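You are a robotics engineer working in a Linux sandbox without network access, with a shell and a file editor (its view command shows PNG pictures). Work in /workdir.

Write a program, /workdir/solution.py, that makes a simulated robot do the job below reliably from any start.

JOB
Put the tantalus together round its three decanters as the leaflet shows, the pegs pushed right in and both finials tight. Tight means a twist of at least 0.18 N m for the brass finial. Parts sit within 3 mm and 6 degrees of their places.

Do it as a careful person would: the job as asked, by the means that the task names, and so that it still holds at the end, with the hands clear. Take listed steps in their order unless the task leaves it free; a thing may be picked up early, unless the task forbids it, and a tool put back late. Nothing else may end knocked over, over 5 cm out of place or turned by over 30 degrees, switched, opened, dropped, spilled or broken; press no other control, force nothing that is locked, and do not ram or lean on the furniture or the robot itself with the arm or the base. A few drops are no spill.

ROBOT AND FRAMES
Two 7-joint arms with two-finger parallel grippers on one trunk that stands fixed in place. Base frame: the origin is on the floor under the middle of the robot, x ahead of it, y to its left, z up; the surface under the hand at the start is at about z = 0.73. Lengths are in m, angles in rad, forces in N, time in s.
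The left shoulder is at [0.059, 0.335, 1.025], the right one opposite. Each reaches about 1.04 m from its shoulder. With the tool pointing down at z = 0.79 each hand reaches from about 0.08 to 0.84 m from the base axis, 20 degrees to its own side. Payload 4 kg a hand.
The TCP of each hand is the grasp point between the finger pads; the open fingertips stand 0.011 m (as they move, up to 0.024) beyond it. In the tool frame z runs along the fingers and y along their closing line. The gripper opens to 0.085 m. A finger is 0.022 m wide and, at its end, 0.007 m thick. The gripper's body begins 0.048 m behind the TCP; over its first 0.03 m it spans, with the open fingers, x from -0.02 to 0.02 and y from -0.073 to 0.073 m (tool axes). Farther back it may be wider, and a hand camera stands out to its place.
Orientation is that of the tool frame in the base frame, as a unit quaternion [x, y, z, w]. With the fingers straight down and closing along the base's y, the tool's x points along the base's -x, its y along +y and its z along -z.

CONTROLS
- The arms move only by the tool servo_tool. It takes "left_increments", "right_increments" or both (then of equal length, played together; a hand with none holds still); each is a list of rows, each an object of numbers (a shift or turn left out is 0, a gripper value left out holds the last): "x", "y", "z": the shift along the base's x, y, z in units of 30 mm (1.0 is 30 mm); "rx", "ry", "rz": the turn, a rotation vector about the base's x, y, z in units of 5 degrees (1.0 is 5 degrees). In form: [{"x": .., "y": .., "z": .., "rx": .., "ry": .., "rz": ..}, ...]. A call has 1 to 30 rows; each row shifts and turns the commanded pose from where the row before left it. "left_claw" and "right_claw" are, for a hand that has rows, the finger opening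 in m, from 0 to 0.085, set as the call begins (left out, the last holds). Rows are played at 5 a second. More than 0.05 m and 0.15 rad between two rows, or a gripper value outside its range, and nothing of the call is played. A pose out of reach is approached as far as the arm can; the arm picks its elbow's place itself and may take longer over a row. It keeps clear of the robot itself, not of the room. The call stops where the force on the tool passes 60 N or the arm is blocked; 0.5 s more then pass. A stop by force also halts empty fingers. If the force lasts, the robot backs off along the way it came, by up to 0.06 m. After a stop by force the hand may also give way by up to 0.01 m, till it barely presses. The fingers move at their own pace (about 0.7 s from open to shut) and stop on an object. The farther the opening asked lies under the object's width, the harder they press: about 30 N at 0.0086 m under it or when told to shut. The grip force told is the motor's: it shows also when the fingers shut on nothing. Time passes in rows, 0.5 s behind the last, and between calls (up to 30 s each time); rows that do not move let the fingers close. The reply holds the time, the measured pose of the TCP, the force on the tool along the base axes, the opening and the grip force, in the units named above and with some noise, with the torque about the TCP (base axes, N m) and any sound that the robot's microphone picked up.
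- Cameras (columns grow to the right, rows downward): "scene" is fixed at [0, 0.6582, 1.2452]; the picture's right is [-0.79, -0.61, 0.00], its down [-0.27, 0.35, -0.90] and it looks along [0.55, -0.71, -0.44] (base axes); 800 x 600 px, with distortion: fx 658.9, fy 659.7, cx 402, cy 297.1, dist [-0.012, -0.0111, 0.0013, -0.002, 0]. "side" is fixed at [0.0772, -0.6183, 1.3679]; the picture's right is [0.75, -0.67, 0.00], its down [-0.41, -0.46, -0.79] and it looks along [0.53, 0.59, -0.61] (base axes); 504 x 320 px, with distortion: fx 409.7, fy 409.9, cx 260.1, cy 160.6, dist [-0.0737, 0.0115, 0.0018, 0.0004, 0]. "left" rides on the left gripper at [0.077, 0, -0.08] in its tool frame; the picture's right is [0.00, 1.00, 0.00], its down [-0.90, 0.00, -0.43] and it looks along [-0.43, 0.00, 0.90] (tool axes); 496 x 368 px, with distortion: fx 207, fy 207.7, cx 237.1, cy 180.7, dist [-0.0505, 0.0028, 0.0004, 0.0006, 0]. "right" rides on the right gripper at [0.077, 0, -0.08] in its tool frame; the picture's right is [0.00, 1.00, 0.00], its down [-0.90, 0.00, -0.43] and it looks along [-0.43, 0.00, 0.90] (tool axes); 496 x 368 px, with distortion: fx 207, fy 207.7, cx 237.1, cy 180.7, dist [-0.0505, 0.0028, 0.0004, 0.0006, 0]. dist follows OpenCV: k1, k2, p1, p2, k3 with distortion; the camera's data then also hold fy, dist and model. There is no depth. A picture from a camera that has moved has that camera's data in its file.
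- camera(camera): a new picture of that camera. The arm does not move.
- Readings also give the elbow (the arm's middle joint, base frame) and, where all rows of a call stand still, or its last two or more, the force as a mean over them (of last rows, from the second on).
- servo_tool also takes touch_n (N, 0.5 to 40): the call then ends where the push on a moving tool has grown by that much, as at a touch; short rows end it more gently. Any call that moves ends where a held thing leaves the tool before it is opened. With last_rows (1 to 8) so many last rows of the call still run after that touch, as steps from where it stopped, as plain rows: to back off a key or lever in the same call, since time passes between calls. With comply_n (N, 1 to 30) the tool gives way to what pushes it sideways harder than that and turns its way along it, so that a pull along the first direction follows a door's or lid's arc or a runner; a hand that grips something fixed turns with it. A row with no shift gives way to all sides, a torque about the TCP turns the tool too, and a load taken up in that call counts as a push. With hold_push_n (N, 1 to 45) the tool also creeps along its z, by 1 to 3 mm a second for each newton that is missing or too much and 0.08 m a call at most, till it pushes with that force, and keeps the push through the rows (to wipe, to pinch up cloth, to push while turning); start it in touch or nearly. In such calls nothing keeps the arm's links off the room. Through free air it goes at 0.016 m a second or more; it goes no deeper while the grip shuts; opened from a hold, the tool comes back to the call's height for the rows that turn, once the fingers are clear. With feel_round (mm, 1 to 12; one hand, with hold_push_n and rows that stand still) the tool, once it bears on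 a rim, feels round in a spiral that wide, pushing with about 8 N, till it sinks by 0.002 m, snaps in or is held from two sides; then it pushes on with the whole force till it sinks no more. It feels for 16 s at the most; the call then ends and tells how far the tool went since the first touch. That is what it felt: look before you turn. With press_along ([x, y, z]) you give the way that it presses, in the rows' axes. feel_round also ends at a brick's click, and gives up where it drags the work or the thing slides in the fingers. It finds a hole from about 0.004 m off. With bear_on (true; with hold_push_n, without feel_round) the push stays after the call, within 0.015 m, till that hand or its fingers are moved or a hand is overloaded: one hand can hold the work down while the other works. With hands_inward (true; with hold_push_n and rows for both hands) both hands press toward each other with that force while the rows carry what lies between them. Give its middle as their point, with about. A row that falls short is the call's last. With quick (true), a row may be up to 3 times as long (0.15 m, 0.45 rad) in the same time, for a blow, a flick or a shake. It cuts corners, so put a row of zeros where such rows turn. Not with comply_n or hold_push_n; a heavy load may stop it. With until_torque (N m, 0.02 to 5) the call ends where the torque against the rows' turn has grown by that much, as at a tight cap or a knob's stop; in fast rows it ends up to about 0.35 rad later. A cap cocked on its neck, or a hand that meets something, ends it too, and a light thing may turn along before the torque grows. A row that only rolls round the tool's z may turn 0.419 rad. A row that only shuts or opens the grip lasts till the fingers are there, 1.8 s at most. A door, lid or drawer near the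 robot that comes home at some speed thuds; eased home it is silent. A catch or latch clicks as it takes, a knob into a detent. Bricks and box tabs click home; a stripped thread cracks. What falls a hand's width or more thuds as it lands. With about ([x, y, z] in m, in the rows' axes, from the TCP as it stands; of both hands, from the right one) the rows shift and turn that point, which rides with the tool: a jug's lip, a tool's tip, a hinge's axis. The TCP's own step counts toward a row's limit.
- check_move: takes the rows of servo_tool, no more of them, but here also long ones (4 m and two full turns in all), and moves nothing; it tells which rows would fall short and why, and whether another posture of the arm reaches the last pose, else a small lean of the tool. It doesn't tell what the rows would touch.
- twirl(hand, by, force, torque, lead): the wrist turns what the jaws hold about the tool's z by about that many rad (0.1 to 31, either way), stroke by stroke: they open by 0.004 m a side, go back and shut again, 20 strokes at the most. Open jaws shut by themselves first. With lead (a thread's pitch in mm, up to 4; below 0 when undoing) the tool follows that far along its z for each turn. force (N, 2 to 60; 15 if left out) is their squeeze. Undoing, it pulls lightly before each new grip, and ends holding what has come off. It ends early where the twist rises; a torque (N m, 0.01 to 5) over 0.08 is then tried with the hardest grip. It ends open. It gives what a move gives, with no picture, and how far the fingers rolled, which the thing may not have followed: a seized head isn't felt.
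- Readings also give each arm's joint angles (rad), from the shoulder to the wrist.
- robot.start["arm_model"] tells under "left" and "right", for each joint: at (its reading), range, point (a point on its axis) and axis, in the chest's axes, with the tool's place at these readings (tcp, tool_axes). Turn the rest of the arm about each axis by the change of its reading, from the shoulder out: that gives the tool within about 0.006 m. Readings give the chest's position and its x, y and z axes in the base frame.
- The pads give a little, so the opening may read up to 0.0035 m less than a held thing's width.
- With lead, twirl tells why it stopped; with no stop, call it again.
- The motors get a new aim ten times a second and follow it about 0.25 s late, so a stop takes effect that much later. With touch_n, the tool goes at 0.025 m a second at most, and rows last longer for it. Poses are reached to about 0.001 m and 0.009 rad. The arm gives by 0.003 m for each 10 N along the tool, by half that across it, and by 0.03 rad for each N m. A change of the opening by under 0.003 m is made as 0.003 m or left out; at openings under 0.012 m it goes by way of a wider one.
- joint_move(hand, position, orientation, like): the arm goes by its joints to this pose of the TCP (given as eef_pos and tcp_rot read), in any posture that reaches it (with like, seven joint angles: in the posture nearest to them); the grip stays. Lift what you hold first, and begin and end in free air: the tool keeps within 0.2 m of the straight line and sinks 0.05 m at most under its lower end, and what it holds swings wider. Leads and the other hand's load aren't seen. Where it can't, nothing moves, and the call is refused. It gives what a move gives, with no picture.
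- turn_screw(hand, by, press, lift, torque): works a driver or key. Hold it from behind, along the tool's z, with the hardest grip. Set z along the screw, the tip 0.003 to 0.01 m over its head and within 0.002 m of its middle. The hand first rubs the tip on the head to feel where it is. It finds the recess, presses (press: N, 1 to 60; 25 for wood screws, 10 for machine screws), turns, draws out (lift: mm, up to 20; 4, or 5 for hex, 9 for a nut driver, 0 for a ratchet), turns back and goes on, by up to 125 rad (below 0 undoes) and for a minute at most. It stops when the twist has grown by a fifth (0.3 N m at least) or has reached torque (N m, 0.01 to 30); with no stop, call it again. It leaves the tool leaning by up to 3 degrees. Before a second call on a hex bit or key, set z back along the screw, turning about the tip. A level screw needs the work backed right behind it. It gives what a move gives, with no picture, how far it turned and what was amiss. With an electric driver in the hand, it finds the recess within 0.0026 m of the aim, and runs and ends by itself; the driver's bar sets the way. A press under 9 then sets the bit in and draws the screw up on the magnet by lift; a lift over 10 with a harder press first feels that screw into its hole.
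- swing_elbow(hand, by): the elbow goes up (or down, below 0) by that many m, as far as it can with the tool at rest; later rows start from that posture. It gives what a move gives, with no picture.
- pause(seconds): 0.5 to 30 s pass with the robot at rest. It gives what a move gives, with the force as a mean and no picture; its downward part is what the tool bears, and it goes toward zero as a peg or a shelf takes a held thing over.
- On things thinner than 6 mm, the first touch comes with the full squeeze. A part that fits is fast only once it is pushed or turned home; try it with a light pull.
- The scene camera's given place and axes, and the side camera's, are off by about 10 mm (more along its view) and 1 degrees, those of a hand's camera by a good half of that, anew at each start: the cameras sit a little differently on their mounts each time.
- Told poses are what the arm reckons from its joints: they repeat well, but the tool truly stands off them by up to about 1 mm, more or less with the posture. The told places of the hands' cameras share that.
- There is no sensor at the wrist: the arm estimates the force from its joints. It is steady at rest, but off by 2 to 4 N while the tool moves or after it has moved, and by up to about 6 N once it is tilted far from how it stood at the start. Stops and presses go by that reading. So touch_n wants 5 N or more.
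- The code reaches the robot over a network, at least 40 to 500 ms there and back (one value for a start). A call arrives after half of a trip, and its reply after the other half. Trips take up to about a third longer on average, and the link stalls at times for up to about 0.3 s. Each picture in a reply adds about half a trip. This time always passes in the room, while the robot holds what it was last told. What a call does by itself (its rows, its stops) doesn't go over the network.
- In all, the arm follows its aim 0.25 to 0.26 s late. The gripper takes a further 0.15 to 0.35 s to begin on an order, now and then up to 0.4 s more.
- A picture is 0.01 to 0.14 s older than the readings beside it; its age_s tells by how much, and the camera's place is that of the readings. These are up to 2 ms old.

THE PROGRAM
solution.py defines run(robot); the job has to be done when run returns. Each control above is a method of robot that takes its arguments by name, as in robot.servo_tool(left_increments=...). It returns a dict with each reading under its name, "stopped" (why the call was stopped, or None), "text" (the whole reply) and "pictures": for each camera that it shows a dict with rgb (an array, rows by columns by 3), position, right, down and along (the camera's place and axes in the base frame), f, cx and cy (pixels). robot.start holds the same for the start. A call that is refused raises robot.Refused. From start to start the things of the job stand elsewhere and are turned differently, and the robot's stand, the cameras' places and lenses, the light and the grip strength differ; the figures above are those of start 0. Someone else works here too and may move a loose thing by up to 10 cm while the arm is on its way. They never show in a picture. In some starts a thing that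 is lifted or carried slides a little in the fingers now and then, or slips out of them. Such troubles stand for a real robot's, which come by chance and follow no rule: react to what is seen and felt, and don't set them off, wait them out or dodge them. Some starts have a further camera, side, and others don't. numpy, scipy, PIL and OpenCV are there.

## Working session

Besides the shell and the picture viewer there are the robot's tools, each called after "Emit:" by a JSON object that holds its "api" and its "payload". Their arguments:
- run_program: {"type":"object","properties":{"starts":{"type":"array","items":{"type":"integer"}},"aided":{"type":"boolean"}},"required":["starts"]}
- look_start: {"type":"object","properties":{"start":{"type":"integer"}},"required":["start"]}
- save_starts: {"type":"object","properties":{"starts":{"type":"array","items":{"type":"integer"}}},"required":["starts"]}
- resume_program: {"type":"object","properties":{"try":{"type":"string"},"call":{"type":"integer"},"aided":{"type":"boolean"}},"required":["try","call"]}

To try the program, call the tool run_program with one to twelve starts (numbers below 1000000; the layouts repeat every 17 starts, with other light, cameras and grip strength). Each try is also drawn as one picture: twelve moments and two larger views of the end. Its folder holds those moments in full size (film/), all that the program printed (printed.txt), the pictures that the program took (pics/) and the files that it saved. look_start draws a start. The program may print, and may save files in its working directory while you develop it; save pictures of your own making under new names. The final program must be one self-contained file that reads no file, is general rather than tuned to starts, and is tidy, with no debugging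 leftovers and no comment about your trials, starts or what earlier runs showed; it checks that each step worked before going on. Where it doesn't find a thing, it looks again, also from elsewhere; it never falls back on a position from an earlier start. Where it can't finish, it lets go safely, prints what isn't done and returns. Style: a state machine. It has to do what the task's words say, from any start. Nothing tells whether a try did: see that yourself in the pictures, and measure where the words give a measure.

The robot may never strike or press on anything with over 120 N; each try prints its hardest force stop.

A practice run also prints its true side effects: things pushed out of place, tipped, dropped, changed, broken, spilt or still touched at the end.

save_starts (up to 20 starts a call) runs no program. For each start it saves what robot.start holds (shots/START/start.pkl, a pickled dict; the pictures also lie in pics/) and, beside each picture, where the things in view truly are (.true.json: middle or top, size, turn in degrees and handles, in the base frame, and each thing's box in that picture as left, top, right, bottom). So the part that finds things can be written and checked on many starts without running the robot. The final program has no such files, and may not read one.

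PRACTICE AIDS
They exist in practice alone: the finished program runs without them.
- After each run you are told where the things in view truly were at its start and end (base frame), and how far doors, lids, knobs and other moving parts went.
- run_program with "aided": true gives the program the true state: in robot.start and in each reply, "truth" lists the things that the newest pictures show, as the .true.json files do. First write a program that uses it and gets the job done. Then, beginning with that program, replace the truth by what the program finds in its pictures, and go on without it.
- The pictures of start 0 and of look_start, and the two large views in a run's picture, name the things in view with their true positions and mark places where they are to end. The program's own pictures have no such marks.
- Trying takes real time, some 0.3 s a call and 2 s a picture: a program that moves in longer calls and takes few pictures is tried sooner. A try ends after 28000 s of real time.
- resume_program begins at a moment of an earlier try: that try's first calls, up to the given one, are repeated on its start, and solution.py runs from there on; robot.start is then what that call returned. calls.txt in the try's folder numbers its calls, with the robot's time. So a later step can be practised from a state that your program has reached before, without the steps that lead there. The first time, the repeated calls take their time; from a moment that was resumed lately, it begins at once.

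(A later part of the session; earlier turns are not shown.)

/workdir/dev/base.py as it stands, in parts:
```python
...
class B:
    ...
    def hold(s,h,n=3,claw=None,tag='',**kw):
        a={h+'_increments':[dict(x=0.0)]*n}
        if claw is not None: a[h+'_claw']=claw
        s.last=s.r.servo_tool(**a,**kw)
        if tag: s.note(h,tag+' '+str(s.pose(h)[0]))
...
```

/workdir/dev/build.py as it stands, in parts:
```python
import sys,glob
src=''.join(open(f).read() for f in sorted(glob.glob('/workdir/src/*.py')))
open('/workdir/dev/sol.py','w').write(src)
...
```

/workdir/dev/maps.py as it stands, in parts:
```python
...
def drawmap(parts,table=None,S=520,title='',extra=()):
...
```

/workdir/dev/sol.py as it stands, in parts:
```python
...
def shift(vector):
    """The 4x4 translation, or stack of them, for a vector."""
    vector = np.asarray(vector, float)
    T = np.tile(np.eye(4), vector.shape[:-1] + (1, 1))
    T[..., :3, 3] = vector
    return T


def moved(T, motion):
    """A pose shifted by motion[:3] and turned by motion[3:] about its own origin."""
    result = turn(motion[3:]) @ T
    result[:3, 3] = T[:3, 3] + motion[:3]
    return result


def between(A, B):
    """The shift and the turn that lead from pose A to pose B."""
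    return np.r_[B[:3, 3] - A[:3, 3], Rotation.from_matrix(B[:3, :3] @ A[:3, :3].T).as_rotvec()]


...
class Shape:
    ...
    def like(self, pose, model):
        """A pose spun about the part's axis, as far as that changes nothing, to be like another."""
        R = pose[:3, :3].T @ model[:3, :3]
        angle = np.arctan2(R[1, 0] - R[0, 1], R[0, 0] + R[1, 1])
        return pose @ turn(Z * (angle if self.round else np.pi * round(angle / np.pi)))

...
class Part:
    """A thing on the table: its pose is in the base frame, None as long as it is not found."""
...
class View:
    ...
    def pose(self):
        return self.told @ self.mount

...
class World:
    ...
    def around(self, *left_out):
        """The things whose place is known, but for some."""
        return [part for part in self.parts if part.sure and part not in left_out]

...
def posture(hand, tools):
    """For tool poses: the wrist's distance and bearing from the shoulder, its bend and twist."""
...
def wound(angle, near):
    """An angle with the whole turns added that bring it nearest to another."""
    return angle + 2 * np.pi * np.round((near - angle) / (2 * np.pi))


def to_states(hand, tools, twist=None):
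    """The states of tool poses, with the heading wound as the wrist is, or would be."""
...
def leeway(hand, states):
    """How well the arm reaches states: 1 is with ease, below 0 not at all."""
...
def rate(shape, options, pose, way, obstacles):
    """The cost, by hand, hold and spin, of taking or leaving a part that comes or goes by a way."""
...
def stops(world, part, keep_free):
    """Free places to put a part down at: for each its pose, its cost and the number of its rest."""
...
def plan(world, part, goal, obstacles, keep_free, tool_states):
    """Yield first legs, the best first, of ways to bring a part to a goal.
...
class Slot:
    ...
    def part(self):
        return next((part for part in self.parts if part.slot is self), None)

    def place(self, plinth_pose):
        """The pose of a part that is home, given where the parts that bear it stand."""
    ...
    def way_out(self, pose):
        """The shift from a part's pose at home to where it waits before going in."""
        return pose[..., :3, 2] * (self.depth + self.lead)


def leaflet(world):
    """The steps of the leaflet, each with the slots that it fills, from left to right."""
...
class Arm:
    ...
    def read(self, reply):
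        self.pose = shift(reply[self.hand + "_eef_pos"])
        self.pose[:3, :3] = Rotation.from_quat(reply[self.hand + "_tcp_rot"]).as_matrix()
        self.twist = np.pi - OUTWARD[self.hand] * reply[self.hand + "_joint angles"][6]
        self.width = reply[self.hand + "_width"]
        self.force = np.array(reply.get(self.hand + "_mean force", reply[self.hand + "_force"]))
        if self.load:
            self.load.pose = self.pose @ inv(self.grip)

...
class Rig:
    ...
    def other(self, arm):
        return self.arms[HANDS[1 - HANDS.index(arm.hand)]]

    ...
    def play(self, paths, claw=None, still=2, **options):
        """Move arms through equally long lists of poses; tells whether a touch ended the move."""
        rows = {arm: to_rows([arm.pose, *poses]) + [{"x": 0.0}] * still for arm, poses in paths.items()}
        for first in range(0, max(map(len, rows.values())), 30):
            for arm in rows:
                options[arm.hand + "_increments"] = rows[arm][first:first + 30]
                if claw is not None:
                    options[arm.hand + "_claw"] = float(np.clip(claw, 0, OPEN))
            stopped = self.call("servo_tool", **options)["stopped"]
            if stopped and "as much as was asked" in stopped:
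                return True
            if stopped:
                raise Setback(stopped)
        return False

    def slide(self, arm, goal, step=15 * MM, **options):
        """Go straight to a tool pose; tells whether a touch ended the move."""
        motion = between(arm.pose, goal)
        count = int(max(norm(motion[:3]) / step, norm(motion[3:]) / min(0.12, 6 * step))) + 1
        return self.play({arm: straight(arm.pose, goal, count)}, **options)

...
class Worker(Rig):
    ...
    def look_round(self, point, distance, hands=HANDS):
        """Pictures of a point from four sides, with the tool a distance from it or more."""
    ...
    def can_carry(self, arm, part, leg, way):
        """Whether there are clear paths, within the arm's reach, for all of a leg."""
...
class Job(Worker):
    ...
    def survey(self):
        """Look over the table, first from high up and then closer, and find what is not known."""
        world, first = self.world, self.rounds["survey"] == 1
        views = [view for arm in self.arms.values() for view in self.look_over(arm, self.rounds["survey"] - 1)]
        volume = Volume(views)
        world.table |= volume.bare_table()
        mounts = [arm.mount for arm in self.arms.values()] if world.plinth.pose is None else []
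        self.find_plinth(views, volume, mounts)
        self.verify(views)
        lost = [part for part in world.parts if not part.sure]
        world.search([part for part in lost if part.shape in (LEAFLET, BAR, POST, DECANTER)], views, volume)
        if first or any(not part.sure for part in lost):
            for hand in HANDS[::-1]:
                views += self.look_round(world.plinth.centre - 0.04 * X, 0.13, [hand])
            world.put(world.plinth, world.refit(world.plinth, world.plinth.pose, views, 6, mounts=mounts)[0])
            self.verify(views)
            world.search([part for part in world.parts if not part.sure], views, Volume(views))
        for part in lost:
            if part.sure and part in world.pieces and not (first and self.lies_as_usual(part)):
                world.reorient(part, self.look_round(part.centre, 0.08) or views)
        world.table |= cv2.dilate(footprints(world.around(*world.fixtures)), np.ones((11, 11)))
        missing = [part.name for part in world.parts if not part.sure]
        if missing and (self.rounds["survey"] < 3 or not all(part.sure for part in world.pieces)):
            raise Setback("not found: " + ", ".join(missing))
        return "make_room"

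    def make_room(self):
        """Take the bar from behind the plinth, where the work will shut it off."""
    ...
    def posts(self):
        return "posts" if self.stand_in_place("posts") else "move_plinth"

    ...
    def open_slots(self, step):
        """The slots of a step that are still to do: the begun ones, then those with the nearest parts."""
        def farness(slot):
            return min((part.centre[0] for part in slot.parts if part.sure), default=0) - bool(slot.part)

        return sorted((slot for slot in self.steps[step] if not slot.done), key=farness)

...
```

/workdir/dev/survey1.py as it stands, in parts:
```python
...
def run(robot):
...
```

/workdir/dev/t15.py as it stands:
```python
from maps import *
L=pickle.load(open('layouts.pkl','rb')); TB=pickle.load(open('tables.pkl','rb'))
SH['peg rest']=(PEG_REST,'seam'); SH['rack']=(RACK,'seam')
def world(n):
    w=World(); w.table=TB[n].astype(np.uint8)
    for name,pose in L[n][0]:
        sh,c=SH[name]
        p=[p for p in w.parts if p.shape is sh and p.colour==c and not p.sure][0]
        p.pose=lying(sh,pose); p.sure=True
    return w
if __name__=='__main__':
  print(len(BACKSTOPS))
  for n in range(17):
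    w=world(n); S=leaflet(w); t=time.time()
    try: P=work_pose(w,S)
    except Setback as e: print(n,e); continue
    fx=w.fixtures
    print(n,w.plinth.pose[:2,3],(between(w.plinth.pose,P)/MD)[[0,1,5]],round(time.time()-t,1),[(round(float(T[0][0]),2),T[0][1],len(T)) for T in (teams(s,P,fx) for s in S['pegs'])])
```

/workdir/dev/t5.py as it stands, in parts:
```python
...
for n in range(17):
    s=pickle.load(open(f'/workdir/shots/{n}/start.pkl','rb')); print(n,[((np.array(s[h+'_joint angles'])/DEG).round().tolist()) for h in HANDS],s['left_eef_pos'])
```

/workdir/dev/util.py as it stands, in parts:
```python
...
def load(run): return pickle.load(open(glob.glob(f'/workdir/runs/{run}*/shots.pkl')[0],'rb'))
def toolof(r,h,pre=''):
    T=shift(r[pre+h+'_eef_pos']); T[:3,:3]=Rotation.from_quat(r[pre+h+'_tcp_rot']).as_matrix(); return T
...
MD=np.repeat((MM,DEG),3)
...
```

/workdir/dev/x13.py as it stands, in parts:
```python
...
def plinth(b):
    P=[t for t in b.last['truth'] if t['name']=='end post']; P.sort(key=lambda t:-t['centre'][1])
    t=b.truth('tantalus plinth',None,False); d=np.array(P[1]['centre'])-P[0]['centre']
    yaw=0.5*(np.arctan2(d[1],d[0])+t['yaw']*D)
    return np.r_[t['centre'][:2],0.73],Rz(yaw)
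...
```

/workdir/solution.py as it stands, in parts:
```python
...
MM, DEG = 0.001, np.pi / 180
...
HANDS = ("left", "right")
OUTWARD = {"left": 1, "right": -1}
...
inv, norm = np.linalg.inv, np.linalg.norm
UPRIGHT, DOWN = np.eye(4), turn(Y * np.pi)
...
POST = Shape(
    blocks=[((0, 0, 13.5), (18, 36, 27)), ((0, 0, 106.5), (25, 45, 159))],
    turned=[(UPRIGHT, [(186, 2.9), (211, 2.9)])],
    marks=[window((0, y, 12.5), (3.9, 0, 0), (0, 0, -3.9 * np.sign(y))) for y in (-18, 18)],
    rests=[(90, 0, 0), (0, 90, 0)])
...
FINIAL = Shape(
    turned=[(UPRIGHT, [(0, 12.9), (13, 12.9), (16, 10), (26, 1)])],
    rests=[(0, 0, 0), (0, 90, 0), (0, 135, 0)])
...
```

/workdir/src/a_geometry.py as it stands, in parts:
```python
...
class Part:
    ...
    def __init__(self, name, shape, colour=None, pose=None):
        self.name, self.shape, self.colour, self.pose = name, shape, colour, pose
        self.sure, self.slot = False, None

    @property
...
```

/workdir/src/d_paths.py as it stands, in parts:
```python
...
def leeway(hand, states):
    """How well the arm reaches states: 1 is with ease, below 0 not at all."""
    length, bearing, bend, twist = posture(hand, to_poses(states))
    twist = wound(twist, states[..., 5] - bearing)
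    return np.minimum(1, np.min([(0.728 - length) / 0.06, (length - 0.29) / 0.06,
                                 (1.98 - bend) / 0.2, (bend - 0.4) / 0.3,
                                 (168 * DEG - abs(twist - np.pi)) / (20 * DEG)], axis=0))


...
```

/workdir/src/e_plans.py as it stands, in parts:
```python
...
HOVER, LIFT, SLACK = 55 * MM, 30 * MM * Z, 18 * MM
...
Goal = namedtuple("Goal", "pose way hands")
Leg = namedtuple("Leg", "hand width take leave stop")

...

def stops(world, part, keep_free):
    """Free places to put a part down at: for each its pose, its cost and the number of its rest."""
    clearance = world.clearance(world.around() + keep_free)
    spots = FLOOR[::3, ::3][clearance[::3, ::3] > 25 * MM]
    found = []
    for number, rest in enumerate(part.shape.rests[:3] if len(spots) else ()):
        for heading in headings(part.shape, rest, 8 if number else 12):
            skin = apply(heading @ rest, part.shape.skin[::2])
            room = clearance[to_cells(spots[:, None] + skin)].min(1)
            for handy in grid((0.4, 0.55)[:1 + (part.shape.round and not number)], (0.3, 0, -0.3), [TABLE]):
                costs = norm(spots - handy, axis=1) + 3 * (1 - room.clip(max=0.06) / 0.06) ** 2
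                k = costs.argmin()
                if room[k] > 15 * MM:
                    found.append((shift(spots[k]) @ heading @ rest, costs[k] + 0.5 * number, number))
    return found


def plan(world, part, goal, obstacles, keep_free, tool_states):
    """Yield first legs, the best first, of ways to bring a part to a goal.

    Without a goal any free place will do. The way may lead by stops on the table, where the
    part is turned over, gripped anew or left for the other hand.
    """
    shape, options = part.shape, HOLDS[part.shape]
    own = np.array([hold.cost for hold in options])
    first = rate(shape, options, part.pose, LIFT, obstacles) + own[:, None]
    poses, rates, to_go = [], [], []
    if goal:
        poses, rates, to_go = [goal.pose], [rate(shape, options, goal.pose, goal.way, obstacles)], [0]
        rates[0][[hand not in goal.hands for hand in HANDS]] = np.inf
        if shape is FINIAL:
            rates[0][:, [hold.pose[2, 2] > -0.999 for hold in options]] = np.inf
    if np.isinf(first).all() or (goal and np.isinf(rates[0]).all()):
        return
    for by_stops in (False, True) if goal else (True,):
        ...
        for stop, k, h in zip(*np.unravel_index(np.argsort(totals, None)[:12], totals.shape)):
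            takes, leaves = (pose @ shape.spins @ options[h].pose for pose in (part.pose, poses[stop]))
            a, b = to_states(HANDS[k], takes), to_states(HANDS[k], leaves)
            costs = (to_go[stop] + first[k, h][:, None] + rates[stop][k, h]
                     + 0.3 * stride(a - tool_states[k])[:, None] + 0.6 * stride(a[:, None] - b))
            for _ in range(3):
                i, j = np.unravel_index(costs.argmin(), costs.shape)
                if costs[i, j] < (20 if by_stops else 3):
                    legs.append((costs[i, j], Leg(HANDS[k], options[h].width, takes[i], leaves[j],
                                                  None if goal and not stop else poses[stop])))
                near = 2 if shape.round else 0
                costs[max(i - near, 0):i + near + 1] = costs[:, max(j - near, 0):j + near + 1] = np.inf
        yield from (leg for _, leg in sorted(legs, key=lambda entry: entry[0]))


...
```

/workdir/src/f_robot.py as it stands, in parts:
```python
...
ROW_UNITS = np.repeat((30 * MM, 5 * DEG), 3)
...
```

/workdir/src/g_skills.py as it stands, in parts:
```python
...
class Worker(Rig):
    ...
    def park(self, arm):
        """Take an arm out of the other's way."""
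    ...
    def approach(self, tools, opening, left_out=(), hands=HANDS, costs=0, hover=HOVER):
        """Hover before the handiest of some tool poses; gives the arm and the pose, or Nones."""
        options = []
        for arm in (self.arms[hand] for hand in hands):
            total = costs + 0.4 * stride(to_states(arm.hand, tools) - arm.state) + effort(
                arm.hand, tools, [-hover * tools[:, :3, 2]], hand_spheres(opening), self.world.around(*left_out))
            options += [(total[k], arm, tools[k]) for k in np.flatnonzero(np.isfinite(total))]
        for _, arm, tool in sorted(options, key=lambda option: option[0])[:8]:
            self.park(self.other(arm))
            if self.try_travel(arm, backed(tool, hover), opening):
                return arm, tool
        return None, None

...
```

```bash
cd /workdir/dev && cat > mock.py <<'EOF'
from t15 import *
import traceback
class Refused(Exception): pass
class Fake:
    Refused=Refused
    def __init__(s,n):
        s.start=pickle.load(open(f'/workdir/shots/{n}/start.pkl','rb')); s.t=0; s.calls=0
        s.pose={h:toolof(s.start,h) for h in HANDS}; s.w={h:0.085 for h in HANDS}
        s.tw={h:np.pi-OUTWARD[h]*s.start[h+'_joint angles'][6] for h in HANDS}; s.want=None; s.worst=1; s.f={h:np.zeros(3) for h in HANDS}
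    def reply(s,stopped=None):
        r={'stopped':stopped,'time':s.t}
        for h in HANDS:
            r[h+'_eef_pos']=s.pose[h][:3,3]; r[h+'_tcp_rot']=Rotation.from_matrix(s.pose[h][:3,:3]).as_quat(); r[h+'_width']=s.w[h]
            r[h+'_joint angles']=[0]*6+[(np.pi-s.tw[h])*OUTWARD[h]]; r[h+'_force']=s.f[h]
        return r
    def servo_tool(s,**k):
        s.calls+=1; n=0
        for h in HANDS:
            rows=k.get(h+'_increments',[]); assert len(rows)<=30
            if h+'_increments' in k: assert rows
            t=0
            for row in rows:
                m=np.array([row.get(a,0) for a in ('x','y','z','rx','ry','rz')])*ROW_UNITS
                if norm(m[:3])>0.05 or norm(m[3:])>0.15: raise Refused(f'row {m}')
                s.pose[h]=moved(s.pose[h],m); s.tw[h]=wound(posture(h,s.pose[h])[3],s.tw[h])
                t+=max(0.2,norm(m[:3])/0.025 if 'touch_n' in k else 0)
                s.worst=min(s.worst,leeway(h,to_states(h,s.pose[h],s.tw[h])))
            n=max(n,t)
            if h+'_claw' in k: s.w[h]=k[h+'_claw'] or s.want or 0
        s.t+=n+0.8
        return s.reply()
    def check_move(s,**k):
        for v in k.values(): assert len(v)<=30
        s.t+=0.3; return {}
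    def twirl(s,hand,by,**k): s.t+=by*5; s.w[hand]=0.038; return s.reply('the twist at the wrist rose to the torque asked for' if by>5 else None)
class Mock(Job):
    def __init__(s,n,verbose):
        s.n=n; super().__init__(Fake(n)); s.world=world(n); s.steps=leaflet(s.world); s.v=verbose; s.legs=[]
    def survey(s):
        for p in s.world.parts: p.sure=True
        return 'make_room'
    def see(s,arm): s.robot.t+=0.5; return None
    def spot(s,part,views): pass
    def track(s,arm,view): pass
    def locate(s,slot,views): return slot.place(s.world.plinth.pose)
    def inspect(s,slot,views):
        home=s.locate(slot,views); off=between(UPRIGHT,inv(slot.part.shape.like(home,slot.part.pose))@slot.part.pose)
        if slot.part.shape is FINIAL and abs(off[2])<8*MM and s.robot.w and getattr(s,'tight',0): return 0
        return off[2]*np.sign(slot.depth)
    def tighten(s,slot): s.tight=1; super().tighten(slot); s.tight=0
    def check(s):
        s.look_round(s.world.plinth.centre+0.1*Z,0.2); return 'finish'
    def lower(s,arm,goal): s.slide(arm,goal,4*MM,touch_n=7)
    def push(s,arm,ahead,distance,limit,stay=None):
        d=distance-(7*MM if limit>25 else 4*MM if limit==20 else 0)
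        s.slide(arm,shift(ahead*d)@arm.pose); s.robot.t+=d/0.002; return d,limit>25
    def take(s,arm,part,leg):
        s.robot.want=leg.width
        s.legs.append(f"{part.name.split()[-1][:3]}{arm.hand[0].upper()}{'*' if leg.stop is not None else ''}")
        if s.v: print('  take',part.name,arm.hand,(to_states(arm.hand,leg.take)/MD).round(),'->',(to_states(arm.hand,leg.leave)/MD).round(),'stop' if leg.stop is not None else '',round(s.robot.t),round(time.time()-T0))
        try: super().take(arm,part,leg)
        finally: s.robot.want=None
    def move_plinth(s):
        s.robot.want=None; return super().move_plinth()
if __name__=='__main__':
    ns=[int(a) for a in sys.argv[1:] if a!='v']
    for n in ns:
        T0=time.time(); m=Mock(n,'v' in sys.argv)
        try: m.run()
        except Exception: traceback.print_exc(limit=-4)
        print(f'== {n}: sim {m.robot.t:.0f} s, calls {m.robot.calls}, cpu {time.time()-T0:.0f}, leeway {m.robot.worst:.2f}',' '.join(m.legs),dict(m.setbacks),flush=True)
EOF
OMP_NUM_THREADS=1 timeout 500 python3 mock.py v 0 2>&1 | tail -50
```

```text
  take bar right [676. -31. 789.  15.  -0. 270.] -> [ 506. -433.  789.   15.   -0.  150.] stop 4 1
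  take post right [ 485. -218.  762.    0.  -25.  171.] -> [526. 124. 847.  -0.  65. 177.]  30 2
  take post right [ 600. -295.  763.    0.  -15.  176.] -> [ 493. -585.  762.    0.  -15.  180.] stop 56 5
  take post right [ 495. -585.  762.    0.  -25.  180.] -> [ 450. -660.  762.    0.  -25.  180.] stop 82 7
  take post right [ 450. -660.  762.    0.  -25.  180.] -> [ 495. -585.  762.    0.  -25.  180.] stop 103 9
  take post right [ 495. -585.  762.    0.  -25.  180.] -> [ 450. -660.  762.    0.  -25.  180.] stop 124 11
  take post right [ 450. -660.  762.    0.  -25.  180.] -> [ 495. -585.  762.    0.  -25.  180.] stop 144 12
  take post right [ 495. -585.  762.    0.  -25.  180.] -> [ 450. -660.  762.    0.  -25.  180.] stop 164 14
  take post right [ 450. -660.  762.    0.  -25.  180.] -> [ 495. -585.  762.    0.  -25.  180.] stop 185 16
  take post right [ 495. -585.  762.    0.  -25.  180.] -> [ 450. -660.  762.    0.  -25.  180.] stop 205 17
  take post right [ 450. -660.  762.    0.  -25.  180.] -> [ 495. -585.  762.    0.  -25.  180.] stop 225 19
  take post right [ 495. -585.  762.    0.  -25.  180.] -> [ 450. -660.  762.    0.  -25.  180.] stop 246 20
  take post right [ 450. -660.  762.    0.  -25.  180.] -> [ 495. -585.  762.    0.  -25.  180.] stop 266 22
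  take post right [ 495. -585.  762.    0.  -25.  180.] -> [ 450. -660.  762.    0.  -25.  180.] stop 286 24
  take post right [ 450. -660.  762.    0.  -25.  180.] -> [ 495. -585.  762.    0.  -25.  180.] stop 307 25
  take post right [ 495. -585.  762.    0.  -25.  180.] -> [ 450. -660.  762.    0.  -25.  180.] stop 327 27
  take post right [ 450. -660.  762.    0.  -25.  180.] -> [ 495. -585.  762.    0.  -25.  180.] stop 347 29
  take post right [ 495. -585.  762.    0.  -25.  180.] -> [ 450. -660.  762.    0.  -25.  180.] stop 367 31
  take post right [ 450. -660.  762.    0.  -25.  180.] -> [ 495. -585.  762.    0.  -25.  180.] stop 388 32
  take post right [ 495. -585.  762.    0.  -25.  180.] -> [ 450. -660.  762.    0.  -25.  180.] stop 408 34
  take post right [ 450. -660.  762.    0.  -25.  180.] -> [ 495. -585.  762.    0.  -25.  180.] stop 428 35
  take post right [ 495. -585.  762.    0.  -25.  180.] -> [ 450. -660.  762.    0.  -25.  180.] stop 449 37
  take post right [ 450. -660.  762.    0.  -25.  180.] -> [ 495. -585.  762.    0.  -25.  180.] stop 469 39
  take post right [ 495. -585.  762.    0.  -25.  180.] -> [ 450. -660.  762.    0.  -25.  180.] stop 489 41
  take post right [ 450. -660.  762.    0.  -25.  180.] -> [ 495. -585.  762.    0.  -25.  180.] stop 510 42
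  take post right [ 495. -585.  762.    0.  -25.  180.] -> [ 450. -660.  762.    0.  -25.  180.] stop 530 44
  take post right [ 450. -660.  762.    0.  -25.  180.] -> [ 495. -585.  762.    0.  -25.  180.] stop 550 46
  take post right [ 495. -585.  762.    0.  -25.  180.] -> [ 450. -660.  762.    0.  -25.  180.] stop 570 47
  take post right [ 450. -660.  762.    0.  -25.  180.] -> [ 495. -585.  762.    0.  -25.  180.] stop 591 49
  take post right [ 495. -585.  762.    0.  -25.  180.] -> [ 450. -660.  762.    0.  -25.  180.] stop 611 51
  take post right [ 450. -660.  762.    0.  -25.  180.] -> [ 495. -585.  762.    0.  -25.  180.] stop 631 52
  take post right [ 495. -585.  762.    0.  -25.  180.] -> [ 450. -660.  762.    0.  -25.  180.] stop 652 54
Not done: 1 of the posts, 2 of the pegs, 3 of the decanters, 3 of the stoppers, 1 of the bar, 2 of the finials
== 0: sim 680 s, calls 261, cpu 54, leeway 1.00 barR* posR posR* posR* posR* posR* posR* posR* posR* posR* posR* posR* posR* posR* posR* posR* posR* posR* posR* posR* posR* posR* posR* posR* posR* posR* posR* posR* posR* posR* posR* posR* {}
```

```bash
cd /workdir/dev && cat maps.py; cat > t16.py <<'EOF'
from mock import *
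import mock
n=0; mock.T0=time.time(); m=Mock(n,True)
m.make_room(); m.make_room(); m.posts()
w=m.world; slot=m.open_slots('posts')[0]; home=slot.place(w.plinth.pose); part=[p for p in w.posts if not p.slot][0]
goal=Goal(home,slot.way_out(home),HANDS)
opt=HOLDS[POST]
f=rate(POST,opt,part.pose,LIFT,w.around(part)); g=rate(POST,opt,home,goal.way,w.around(part))
print(home[:3,3])
for h,o in enumerate(opt): print(h,(to_states('left',o.pose)/MD).round(),o.width,round(o.cost,2),f[:,h].ravel(),g[:,h].ravel())
EOF
OMP_NUM_THREADS=1 python3 t16.py
```

```text
from util import *
COL={'wood':(30,70,130),'brass':(0,200,230),'red':(0,0,255),'green':(0,170,0),'blue':(255,60,0),'paper':(200,200,200),'seam':(130,190,210),'pale':(130,190,210)}
def px(P,S=520): 
    P=np.asarray(P); return np.stack([(0.62-P[...,1])*S,(1.05-P[...,0])*S],-1)
def drawmap(parts,table=None,S=520,title='',extra=()):
    im=np.full((int(0.85*S),int(1.28*S),3),255,np.uint8)
    if table is not None: cv2.polylines(im,[px(table,S).astype(np.int32)],True,(0,0,0),1)
    for x in np.arange(0.2,1.05,0.1): cv2.line(im,(0,int((1.05-x)*S)),(im.shape[1],int((1.05-x)*S)),(235,235,235)); cv2.putText(im,f'{x:.1f}',(0,int((1.05-x)*S)),0,0.3,(0,0,0))
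    for y in np.arange(-0.6,0.61,0.1): cv2.line(im,(int((0.62-y)*S),0),(int((0.62-y)*S),im.shape[0]),(235,235,235) if abs(y)>.01 else (180,180,180))
    for p in parts:
        if p.pose is None: continue
        for s in p.shape.solids:
            if s[6]>0: c=s[:3]+hoops(UPRIGHT,[-s[5],s[5]],[s[3]]*2,12)
            else: c=s[:3]+s[3:6]*grid(*[(-1,1)]*3)
            h=cv2.convexHull(px(apply(p.pose,c),S).astype(np.float32))[:,0]
            cv2.polylines(im,[np.round(h*8).astype(np.int32)],True,COL[p.colour],1,cv2.LINE_AA,3)
    for sph,col in extra:
        for s in sph: cv2.circle(im,tuple(np.round(px(s[:3],S)).astype(int)),int(s[3]*S),col,1)
    cv2.putText(im,title,(30,15),0,0.5,(0,0,0))
    return im
if __name__=='__main__':
    import sol
    sol.DEBUG=lambda *a:0
    L={}
    for n in range(17):
        V,M,truth=surveydata(n,True); colourviews(V); w=World(); vol=Volume([v for v in V if v.tag=='survey']); 
        L[n]=([(p.name,p.pose) for p in truth],vol.table_top())
        print(n,len(truth),vol.table_top().min(0),vol.table_top().max(0))
    pickle.dump(L,open('layouts.pkl','wb'))
  take bar right [676. -31. 789.  15.  -0. 270.] -> [ 506. -433.  789.   15.   -0.  150.] stop 4 1
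  take post right [ 485. -218.  762.    0.  -25.  171.] -> [526. 124. 847.  -0.  65. 177.]  30 2
[ 0.52 -0.13  0.74]
0 [  0.   9. 110.   0.  65.  90.] 0.026000000000000002 0.0 [inf inf 0.4 inf] [ inf 0.05  inf  inf]
1 [ -0. -10. 106.   0. -90.  90.] 0.026000000000000002 0.36 [inf inf inf 0.6] [inf inf inf inf]
2 [ -0.  -8. 111.   0. -57.  90.] 0.026000000000000002 0.11 [inf inf inf inf] [ 0. inf inf inf]
3 [  0.  10. 103.   0. 105.  90.] 0.026000000000000002 0.57 [inf inf inf inf] [inf inf inf inf]
4 [  0.  10. 109.   0.  75.  90.] 0.026000000000000002 0.14 [inf inf  0. inf] [ inf 0.66  inf  inf]
5 [ -0. -10. 109.   0. -75.  90.] 0.026000000000000002 0.14 [ inf  inf  inf 1.36] [ 0. inf inf inf]
6 [  -0.  -10.  103.    0. -105.   90.] 0.026000000000000002 0.57 [inf inf inf inf] [inf inf inf inf]
7 [  0.   8. 111.   0.  57.  90.] 0.026000000000000002 0.11 [inf inf inf inf] [inf  0. inf inf]
8 [  0.  10. 106.   0.  90.  90.] 0.026000000000000002 0.36 [inf inf  0. inf] [ inf  inf  inf 1.11]
9 [ -0.  -9. 110.   0. -65.  90.] 0.026000000000000002 0.0 [inf inf inf inf] [ 0. inf inf inf]
10 [  9.   0. 110.   0.  65.   0.] 0.046 0.5 [inf inf inf inf] [ inf  inf 0.13  inf]
11 [ 16.   0. 114.   0.  65.   0.] 0.046 1.3 [inf inf inf inf] [ inf  inf 0.11  inf]
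12 [-10.   0. 106.   0. -90.   0.] 0.046 0.86 [inf inf inf inf] [ inf  inf  inf 0.51]
13 [-18.   0. 106.   0. -90.   0.] 0.046 1.66 [inf inf inf inf] [ inf  inf  inf 0.53]
14 [ -8.   0. 111.   0. -57.   0.] 0.046 0.61 [inf inf inf inf] [inf inf inf  0.]
15 [-15.   0. 116.   0. -57.   0.] 0.046 1.41 [inf inf inf inf] [inf inf inf  0.]
16 [ 10.   0. 109.   0.  75.   0.] 0.046 0.64 [inf inf inf inf] [ inf  inf 0.59  inf]
17 [ 17.   0. 111.   0.  75.   0.] 0.046 1.44 [inf inf inf inf] [ inf  inf 0.55  inf]
18 [-10.   0. 109.   0. -75.   0.] 0.046 0.64 [inf inf inf inf] [inf inf inf  0.]
19 [-17.   0. 111.   0. -75.   0.] 0.046 1.44 [inf inf inf inf] [inf inf inf  0.]
20 [  8.   0. 111.   0.  57.   0.] 0.046 0.61 [inf inf inf inf] [inf inf  0. inf]
21 [ 15.   0. 116.   0.  57.   0.] 0.046 1.41 [inf inf inf inf] [inf inf  0. inf]
22 [ 10.   0. 106.   0.  90.   0.] 0.046 0.86 [inf inf inf inf] [ inf  inf 1.87  inf]
23 [ 18.   0. 106.   0.  90.   0.] 0.046 1.66 [inf inf inf inf] [ inf  inf 1.84  inf]
24 [ -9.   0. 110.   0. -65.   0.] 0.046 0.5 [inf inf inf inf] [inf inf inf  0.]
25 [-16.   0. 114.   0. -65.   0.] 0.046 1.3 [inf inf inf inf] [inf inf inf  0.]
```

```bash
cd /workdir/dev && cat > t16.py <<'EOF'
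from mock import *
import mock
n=0; mock.T0=time.time(); m=Mock(n,True)
m.make_room(); m.make_room(); m.posts(); 
w=m.world
im=drawmap(w.around()+[Part('k',WORK_ROOM,'paper',m.keep_free[0].pose)])
P=FLOOR[w.table>0]; 
for u in px(P[::3]).astype(int):
    if 0<=u[0]<im.shape[1] and 0<=u[1]<im.shape[0] and im[u[1],u[0]].min()>200: im[u[1],u[0]]=(200,255,200)
print(P.min(0),P.max(0))
cv2.imwrite('/workdir/view/a.png',cv2.resize(im,None,fx=1.4,fy=1.4))
slot=m.open_slots('posts')[0]; home=slot.place(w.plinth.pose); part=[p for p in w.posts if not p.slot][0]
goal=Goal(home,slot.way_out(home),HANDS)
opt=HOLDS[POST]
g=rate(POST,opt,home,goal.way,w.around(part)).min(-1); f=rate(POST,opt,part.pose,LIFT,w.around(part)).min(-1)
own=np.array([h.cost for h in opt])
for pose,cost,number in stops(w,part,m.keep_free):
    r=rate(POST,opt,shift(2*MM*Z)@pose,LIFT,w.around(part)).min(-1)
    a,b=(r+f+own).min(1),(r+g+own).min(1)
    if np.isfinite(b).any(): print(pose[:2,3],pose[:3,2].round(1),number,round(cost,2),'from',a,'to',b)
EOF
OMP_NUM_THREADS=1 python3 t16.py
```

```text
  take bar right [676. -31. 789.  15.  -0. 270.] -> [ 506. -433.  789.   15.   -0.  150.] stop 4 2
  take post right [ 485. -218.  762.    0.  -25.  171.] -> [526. 124. 847.  -0.  65. 177.]  30 2
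[ 0.29 -0.9   0.73] [0.98 0.35 0.73]
[ 0.39 -0.46] [ 0. -1.  0.] 0 0.88 from [ inf 0.14] to [inf 2.2]
[ 0.39 -0.46] [ 0. -1.  0.] 0 0.58 from [ inf 0.14] to [inf 2.2]
[ 0.39 -0.46] [ 0. -1.  0.] 0 0.28 from [ inf 0.14] to [inf 2.2]
[ 0.36 -0.46] [ 0.5 -0.9  0. ] 0 0.86 from [ inf 0.14] to [ inf 1.97]
[ 0.36 -0.46] [ 0.5 -0.9  0. ] 0 0.56 from [ inf 0.14] to [ inf 1.97]
[ 0.36 -0.46] [ 0.5 -0.9  0. ] 0 0.26 from [ inf 0.14] to [ inf 1.97]
[ 0.35 -0.46] [ 0.9 -0.5  0. ] 0 0.81 from [ inf 0.14] to [ inf 1.89]
[ 0.35 -0.46] [ 0.9 -0.5  0. ] 0 0.51 from [ inf 0.14] to [ inf 1.89]
[ 0.35 -0.46] [ 0.9 -0.5  0. ] 0 0.21 from [ inf 0.14] to [ inf 1.89]
[ 0.38 -0.58] [ 1. -0.  0.] 0 0.89 from [ inf 0.14] to [ inf 1.47]
[ 0.38 -0.58] [ 1. -0.  0.] 0 0.59 from [ inf 0.14] to [ inf 1.47]
[ 0.38 -0.58] [ 1. -0.  0.] 0 0.3 from [ inf 0.14] to [ inf 1.47]
[ 0.35 -0.65] [0.9 0.5 0. ] 0 0.9 from [ inf 0.14] to [ inf 1.55]
[ 0.35 -0.65] [0.9 0.5 0. ] 0 0.61 from [ inf 0.14] to [ inf 1.55]
[ 0.35 -0.65] [0.9 0.5 0. ] 0 0.31 from [ inf 0.14] to [ inf 1.55]
[ 0.36 -0.69] [0.5 0.9 0. ] 0 0.9 from [ inf 0.14] to [ inf 1.73]
[ 0.36 -0.69] [0.5 0.9 0. ] 0 0.6 from [ inf 0.14] to [ inf 1.73]
[ 0.36 -0.69] [0.5 0.9 0. ] 0 0.3 from [ inf 0.14] to [ inf 1.73]
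[ 0.39 -0.68] [0. 1. 0.] 0 0.88 from [ inf 0.53] to [ inf 2.21]
[ 0.39 -0.68] [0. 1. 0.] 0 0.58 from [ inf 0.53] to [ inf 2.21]
[ 0.39 -0.68] [0. 1. 0.] 0 0.28 from [ inf 0.53] to [ inf 2.21]
[ 0.45 -0.63] [-0.5  0.9  0. ] 0 0.84 from [ inf 1.13] to [ inf 2.25]
[ 0.45 -0.63] [-0.5  0.9  0. ] 0 0.54 from [ inf 1.13] to [ inf 2.25]
[ 0.45 -0.63] [-0.5  0.9  0. ] 0 0.24 from [ inf 1.13] to [ inf 2.25]
[ 0.54 -0.56] [-0.9  0.5  0. ] 0 0.81 from [ inf 0.79] to [inf 1.9]
[ 0.54 -0.56] [-0.9  0.5  0. ] 0 0.52 from [ inf 0.79] to [inf 1.9]
[ 0.54 -0.56] [-0.9  0.5  0. ] 0 0.22 from [ inf 0.79] to [inf 1.9]
[ 0.6 -0.6] [-1.  0.  0.] 0 0.9 from [ inf 0.96] to [ inf 2.08]
[ 0.6 -0.6] [-1.  0.  0.] 0 0.61 from [ inf 0.96] to [ inf 2.08]
[ 0.6 -0.6] [-1.  0.  0.] 0 0.31 from [ inf 0.96] to [ inf 2.08]
[ 0.54 -0.56] [-0.9 -0.5  0. ] 0 0.92 from [ inf 0.41] to [ inf 1.52]
[ 0.54 -0.56] [-0.9 -0.5  0. ] 0 0.62 from [ inf 0.41] to [ inf 1.52]
[ 0.54 -0.56] [-0.9 -0.5  0. ] 0 0.32 from [ inf 0.41] to [ inf 1.52]
[ 0.45 -0.51] [-0.5 -0.9  0. ] 0 0.9 from [ inf 0.22] to [ inf 1.84]
[ 0.45 -0.51] [-0.5 -0.9  0. ] 0 0.6 from [ inf 0.22] to [ inf 1.84]
[ 0.45 -0.51] [-0.5 -0.9  0. ] 0 0.3 from [ inf 0.22] to [ inf 1.84]
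[ 0.38 -0.6 ] [1. 0. 0.] 1 1.4 from [inf inf] to [ inf 0.63]
[ 0.38 -0.6 ] [1. 0. 0.] 1 1.11 from [inf inf] to [ inf 0.63]
[ 0.38 -0.6 ] [1. 0. 0.] 1 0.81 from [inf inf] to [ inf 0.63]
[ 0.36 -0.69] [0.7 0.7 0. ] 1 1.42 from [inf inf] to [inf 0.5]
[ 0.36 -0.69] [0.7 0.7 0. ] 1 1.12 from [inf inf] to [inf 0.5]
[ 0.36 -0.69] [0.7 0.7 0. ] 1 0.82 from [inf inf] to [inf 0.5]
[ 0.4  -0.68] [0. 1. 0.] 1 1.4 from [inf inf] to [ inf 0.63]
[ 0.4  -0.68] [0. 1. 0.] 1 1.1 from [inf inf] to [ inf 0.63]
[ 0.4  -0.68] [0. 1. 0.] 1 0.8 from [inf inf] to [ inf 0.63]
[ 0.5  -0.61] [-0.7  0.7  0. ] 1 1.34 from [inf inf] to [ inf 1.95]
[ 0.5  -0.61] [-0.7  0.7  0. ] 1 1.04 from [inf inf] to [ inf 1.95]
[ 0.5  -0.61] [-0.7  0.7  0. ] 1 0.74 from [inf inf] to [ inf 1.95]
[ 0.6 -0.6] [-1.  0.  0.] 1 1.4 from [inf inf] to [ inf 1.37]
[ 0.6 -0.6] [-1.  0.  0.] 1 1.11 from [inf inf] to [ inf 1.37]
[ 0.6 -0.6] [-1.  0.  0.] 1 0.81 from [inf inf] to [ inf 1.37]
[ 0.5  -0.54] [-0.7 -0.7  0. ] 1 1.42 from [inf inf] to [ inf 0.54]
[ 0.5  -0.54] [-0.7 -0.7  0. ] 1 1.12 from [inf inf] to [ inf 0.54]
[ 0.5  -0.54] [-0.7 -0.7  0. ] 1 0.82 from [inf inf] to [ inf 0.54]
[ 0.4  -0.48] [-0. -1.  0.] 1 1.4 from [inf inf] to [inf 0.5]
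[ 0.4  -0.48] [-0. -1.  0.] 1 1.1 from [inf inf] to [inf 0.5]
[ 0.4  -0.48] [-0. -1.  0.] 1 0.8 from [inf inf] to [inf 0.5]
[ 0.36 -0.47] [ 0.7 -0.7  0. ] 1 1.34 from [inf inf] to [ inf 0.61]
[ 0.36 -0.47] [ 0.7 -0.7  0. ] 1 1.04 from [inf inf] to [ inf 0.61]
[ 0.36 -0.47] [ 0.7 -0.7  0. ] 1 0.74 from [inf inf] to [ inf 0.61]
```

View /workdir/view/a.png

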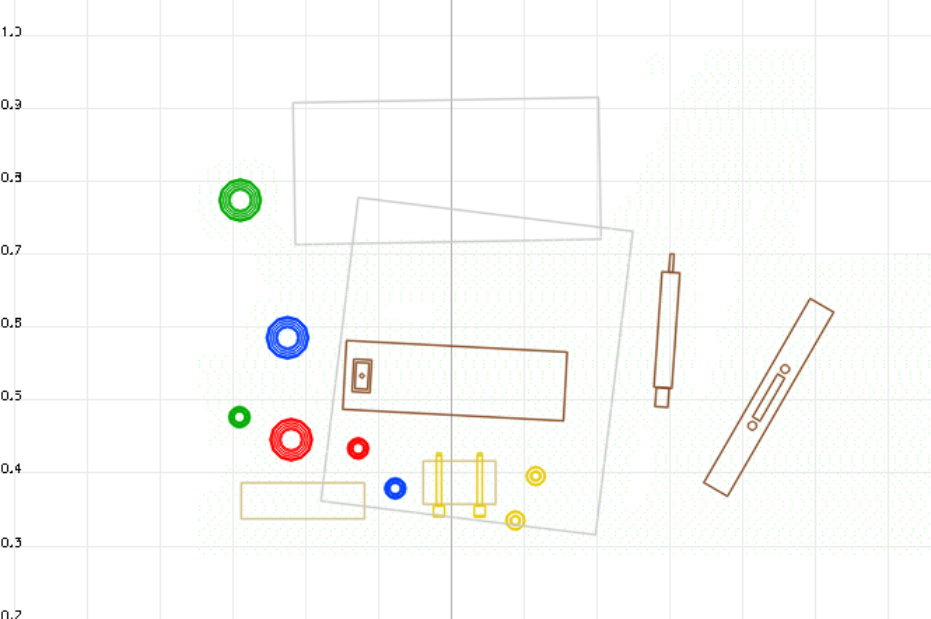

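```bash
cd /workdir && ls runs | tr '\n' ' '; grep -n "post" dev/x3.py dev/x4.py dev/x2.py | head -30; head -c 2500 runs/004_start0/printed.txt; python3 -c "
import pickle
s=pickle.load(open('shots/0/start.pkl','rb'))
for j in s['arm_model']['right']['joints'] if 'joints' in s['arm_model']['right'] else s['arm_model']['right'].items(): print(j)
"
```

```text
002_start0 003_start0 004_start0 005_start0 006_start0 007_start0 008_start0 009_start0 010_start0 011_start0 012_start0 013_start0 014_start0 015_start0 016_start0 016_start5 017_start1 017_start10 017_start11 017_start12 017_start13 017_start2 017_start3 017_start4 017_start6 017_start7 017_start8 017_start9 018_start14 018_start15 018_start16 018_start9 dev/x3.py:15:            t=b.truth('end post',near,True); yaw=(t['yaw']-90)*D; c=np.array(t['centre'])
dev/x3.py:20:        t=b.truth('end post',near,True)
dev/x3.py:23:        b.move(h,g+UP*0.15,R,tag='lift'); b.truth('end post',near,True)
dev/x3.py:26:        b.move(h,pt+UP*0.06,Rt,tag='over'); b.fine(h,pt,Rt,tag='at'); b.shot(h,'at'); b.shot('scene'); b.truth('end post',po,True)
dev/x3.py:28:        b.move(h,pt-UP*0.04,Rt,touch_n=10,step=0.004,tag='in'); b.hold(h,3,tag='seated'); b.shot(h,'in'); b.truth('end post',po,True)
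dev/x3.py:29:        b.hold(h,4,claw=0.045,tag='open'); b.truth('end post',po,True)
dev/x3.py:30:        b.move(h,b.pose(h)[0]-Rt[:,2]*0.07,Rt); b.move(h,b.pose(h)[0]+UP*0.12,Rt); b.truth('end post',po,True); b.truth('tantalus plinth',None,True)
dev/x2.py:27:    view(h,[0.43,-0.21,0.815],DOWN,'post',safe=0.88)
dev/x2.py:28:    view(h,[0.56,-0.22,0.815],DOWN,'post',safe=0.88)
dev/x2.py:29:    view(h,[0.43,-0.17,0.83],Rx(-30*D)@Rz(-90*D)@DOWN,'post',safe=0.88)
a err [-0.2  0.3  0. ] [0. 0. 0.] r t 5.4 F [-0.6, -0.7, -0.4] M [0.07, -0.06, 0.26] w 0.0852 0.0  
0.0003 [-0.1  0.3  0.1] 0.0003 [-0.1  0.3  0.1] 0.0003 [-0.1  0.3  0.1] 0.0003 [0.2 1.8 0.1] -0.0003 [0.1 1.7 0.1] -0.0003 [-0.3  0.5  0. ] -0.0003 [-0.3  0.5  0. ] -0.0003 [-0.3  0.5  0. ] 0 [-0.3  0.5  0. ] 0 [-0.3  0.5  0. ] 
   TRUE [('end post', [0.481, -0.217, 0.753], 81.0, 90)]
   TRUE [('end post', [0.481, -0.217, 0.753], 81.0, 90)]
   TRUE [('end post', [0.481, -0.217, 0.753], 81.0, 90)]
grasp fine 2 [ 0.  -0.3 -0.2] [-0.04 -0.   -0.01]
shut [ 0.4909 -0.2189  0.7578] r t 25.8 F [-1.7, 0.4, -0.2] M [0.02, -0.28, 0.03] w 0.026 29.7  
   TRUE [('end post', [0.481, -0.218, 0.753], 81.0, 90)]
lift err [ 0.1 -0.3 -0.1] [0. 0. 0.] r t 27.3 F [-0.8, 1.0, -2.8] M [-0.15, 0.05, 0.19] w 0.026 30.2  
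   TRUE [('end post', [0.481, -0.218, 0.903], 81.0, 90)]
over err [-0.8  0.3  0.5] [-0.31  0.11  0.39] r t 30.4 F [0.8, -0.6, -0.5] M [0.16, 0.25, 0.29] w 0.026 30.2  
at fine 2 [ 0.1  0.3 -0.2] [ 0.05 -0.15  0.21]
   TRUE [('end post', [0.534, 0.124, 0.875], 87.0, 0)]
free [0.5298 0.1243 0.8854] r t 36.8 F [1.0, 0.6, -0.2] M [0.03, 0.29, -0.01] w 0.026 29.5  
in err [0.1 0.3 1.1] [ 0.08 -0.15 -0.3 ] r t 39.4 F [0.2, 0.0, 3.9] M [0.18, 0.3, 0.09] w 0.026 29.9  
seated [0.5298 0.1244 0.8467] r t 40.6 F [1.3, 0.5, 4.9] M [0.16, 0.42, 0.11] w 0.026 29.5  
   TRUE [('end post', [0.535, 0.124, 0.843], 87.0, 0)]
open [0.5298 0.1245 0.8456] r t 42.7 F [0.0, 0.7, 2.9] M [0.22, 0.35, 0.1] w 0.0451 0.1  
   TRUE [('end post', [0.535, 0.124, 0.843], 87.0, 0)]
   TRUE [('end post', [0.535, 0.124, 0.842], 87.0, 0)]
   TRUE [('tantalus plinth', [0.528, -0.004, 0.747], -93.0, 0)]
[-0.262, 0.269, -0.501, 1.67, 0.138, 1.232, 2.875]
   TRUE [('end post', [0.597, -0.295, 0.753], 86.0, 90)]
   TRUE [('end post', [0.597, -0.295, 0.753], 86.0, 90)]
   TRUE [('end post', [0.597, -0.295, 0.753], 86.0, 90)]
grasp fine 2 [-0.4 -0.2 -0.1] [-0.04  0.06 -0.18]
shut [ 0.6072 -0.2954  0.7581] r t 59.1 F [-0.6, 0.6, -0.3] M [0.16, 0.02, 0.02] w 0.026 29.8  
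   TRUE [('end post', [0.597, -0.295, 0.753], 86.0, 90)]
lift err [ 0.1 -0.1  0.3] [ 0.12  0.11 -0.02] r t 60.6 F [-0.9, -0.8, -2.2] M [0.33, -0.14, -0.02] w 0.026 29.8  
   TRUE [('end post', [0.597, -0.295, 0.903], 86.0, 90)]
over err [ 0.3 -0.4 -0.5] [-0.04 -0.17 -0.37] r t 65.6 F [0.8, -0.8, 0.5] M [0.34, 0.31, 0.18] w 0.026 29.7  
at fine 2 [-0.3  0.3 -0.1] [-0.04 -0.17 -0.37]
   TRUE [('end post', [0.52, -0.131, 0.876], 87.0, 0)]
free [ ('at', [-0.0096, 0.36687, -0.71419, 1.42908, 0.23894, 1.43344, 2.43788])
('range', [[-3.05433, 3.05433], [-2.19911, 2.19911], [-3.05433, 3.05433], [0.03491, 2.53073], [-3.05433, 3.05433], [-2.04204, 2.04204], [-3.05433, 3.05433]])
('point', [[0.06, -0.33, -0.1284], [0.0599, -0.3354, 0.0], [0.1353, -0.3425, 0.1964], [0.2069, -0.3383, 0.3943], [0.3605, -0.1998, 0.3673], [0.4404, -0.1318, 0.3529], [0.4403, -0.1315, 0.1854]])
('axis', [[0.0, 0.0, 1.0], [0.0096, 1.0, 0.0], [-0.3586, 0.0034, -0.9335], [-0.6042, 0.7614, 0.2349], [-0.7551, -0.6412, 0.1364], [-0.6472, 0.7623, 0.0004], [-0.0002, -0.0007, 1.0]])
('slides', [False, False, False, False, False, False, False])
('tcp', [0.4403, -0.1314, 0.0434])
('tool_axes', [[-1.0, -0.0003, -0.0002], [-0.0003, 1.0, 0.0007], [0.0002, 0.0007, -1.0]])
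```

```bash
cd /workdir/dev && cat > t16.py <<'EOF'
from mock import *
import mock
n=0; mock.T0=time.time(); m=Mock(n,True)
m.make_room(); m.make_room(); m.posts(); 
w=m.world
slot=m.open_slots('posts')[0]; home=slot.place(w.plinth.pose); part=[p for p in w.posts if not p.slot][0]
goal=Goal(home,slot.way_out(home),HANDS)
for leg in itertools.islice(plan(w,part,goal,w.around(part),m.keep_free,[a.state for a in m.arms.values()]),12):
    arm=m.arms[leg.hand]
    print(leg.hand,(to_states(leg.hand,leg.take)/MD).round(),(to_states(leg.hand,leg.leave)/MD).round(),leg.stop is not None,m.can_carry(arm,part,leg,goal.way if leg.stop is None else LIFT),np.array(posture(leg.hand,leg.leave)))
EOF
OMP_NUM_THREADS=1 python3 t16.py
```

```text
  take bar right [676. -31. 789.  15.  -0. 270.] -> [ 506. -433.  789.   15.   -0.  150.] stop 4 1
  take post right [ 485. -218.  762.    0.  -25.  171.] -> [526. 124. 847.  -0.  65. 177.]  30 2
right [ 597. -295.  763.    0.   -0.  176.] [ 511. -131.  843.    0.   90.  537.] False False [0.32 1.   1.94 5.92]
right [ 597. -295.  763.    0.   -0.  176.] [ 511. -131.  843.    0.   90.  537.] False False [0.32 1.   1.94 5.92]
right [ 600. -295.  763.    0.  -15.  176.] [ 493. -585.  762.    0.  -15.  180.] True True [ 0.57 -0.45  1.1   3.38]
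right [ 600. -295.  763.    0.  -15.  176.] [ 448. -599.  762.    0.  -15.  210.] True True [ 0.51 -0.45  0.9   3.73]
right [ 597. -295.  763.    0.   -0.  176.] [ 490. -585.  762.    0.    0.  180.] True True [ 0.5  -0.53  0.69  3.44]
right [ 602. -295.  762.    0.  -25.  176.] [ 495. -585.  762.    0.  -25.  180.] True True [ 0.62 -0.42  1.36  3.37]
right [ 600. -295.  763.    0.  -15.  176.] [ 493. -585.  762.    0.  -15.  180.] True True [ 0.57 -0.45  1.1   3.38]
right [ 600. -295.  763.    0.  -15.  176.] [ 448. -511.  762.    0.  -15.  150.] True True [ 0.51 -0.44  0.94  2.89]
right [ 600. -295.  763.    0.  -15.  176.] [ 416. -597.  762.    0.  -15.  240.] True True [ 0.44 -0.45  0.69  4.01]
right [ 602. -295.  762.    0.  -25.  176.] [ 449. -598.  762.    0.  -25.  210.] True True [ 0.54 -0.37  1.1   3.63]
right [ 597. -295.  763.    0.   -0.  176.] [ 445. -600.  762.    0.    0.  210.] True True [ 0.47 -0.6   0.62  4.02]
right [ 600. -295.  763.    0.  -15.  176.] [ 448. -599.  762.    0.  -15.  210.] True True [ 0.51 -0.45  0.9   3.73]
```

```bash
cd /workdir && python3 - <<'EOF'
import re
def sub(f,a,b,cnt=1):
    s=open(f).read(); assert s.count(a)>=1,(f,a); open(f,'w').write(s.replace(a,b) if cnt==0 else s.replace(a,b,cnt))
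sub('src/d_paths.py','(length - 0.29) / 0.06','(length - 0.255) / 0.06')
sub('src/a_geometry.py','''        self.sure, self.slot = False, None
''','''        self.sure, self.slot, self.tried = False, None, Counter()
''')
sub('src/e_plans.py','"hand width take leave stop"','"hand hold width take leave stop"')
sub('src/e_plans.py','''    part is turned over, gripped anew or left for the other hand.
''','''    part is turned over, gripped anew or left for the other hand. A hold costs more each time
    that it has been tried on the part, so that the plans don't go round in circles.
''')
sub('src/e_plans.py','''    own = np.array([hold.cost for hold in options])
    first = rate(shape, options, part.pose, LIFT, obstacles) + own[:, None]
''','''    own = np.array([[hold.cost + 0.4 * part.tried[hand, h] for h, hold in enumerate(options)] for hand in HANDS])
    first = rate(shape, options, part.pose, LIFT, obstacles) + own[..., None]
''')
sub('src/e_plans.py','stops(world, part, keep_free):\n                poses','stops(world, part, [] if goal else keep_free):\n                poses')
sub('src/e_plans.py','Leg(HANDS[k], options[h].width,','Leg(HANDS[k], h, options[h].width,')
sub('src/g_skills.py','''            self.park(self.other(arm))
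            if self.can_carry''','''            self.park(self.other(arm))
            part.tried[leg.hand, leg.hold] += 1
            if self.can_carry''')
EOF
cat > dev/ed.py <<'EOF'
import glob
def sub(a,b,f=None):
    F=[g for g in sorted(glob.glob('/workdir/src/*.py')) if (f is None or g.split('/')[-1].startswith(f)) and a in open(g).read()]
    assert len(F)==1,(F,a)
    s=open(F[0]).read(); assert s.count(a)==1,(s.count(a),a); open(F[0],'w').write(s.replace(a,b))
EOF
cd dev; OMP_NUM_THREADS=1 timeout 500 python3 mock.py v 0 2>&1 | tail -40
```

```text
  take bar right [676. -31. 789.  15.  -0. 270.] -> [ 506. -433.  789.   15.   -0.  150.] stop 4 1
  take post right [ 485. -218.  762.    0.  -25.  171.] -> [526. 124. 847.  -0.  65. 177.]  30 2
  take post right [ 600. -295.  763.    0.  -15.  176.] -> [ 385. -573.  762.    0.  -15.   90.] stop 56 5
  take post right [ 385. -576.  761.   -0.   33.  270.] -> [ 513. -131.  849.    0.  -57.  357.]  83 5
move_plinth: the hands don't get at the plinth
move_plinth: the hands don't get at the plinth
move_plinth: the hands don't get at the plinth
move_plinth: the hands don't get at the plinth
move_plinth: the hands don't get at the plinth
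move_plinth: the hands don't get at the plinth
move_plinth: the hands don't get at the plinth
move_plinth: the hands don't get at the plinth
Not done: 2 of the pegs, 3 of the decanters, 3 of the stoppers, 1 of the bar, 2 of the finials
== 0: sim 148 s, calls 53, cpu 16, leeway 0.18 barR* posR posR* posR {'move_plinth': 8}
```

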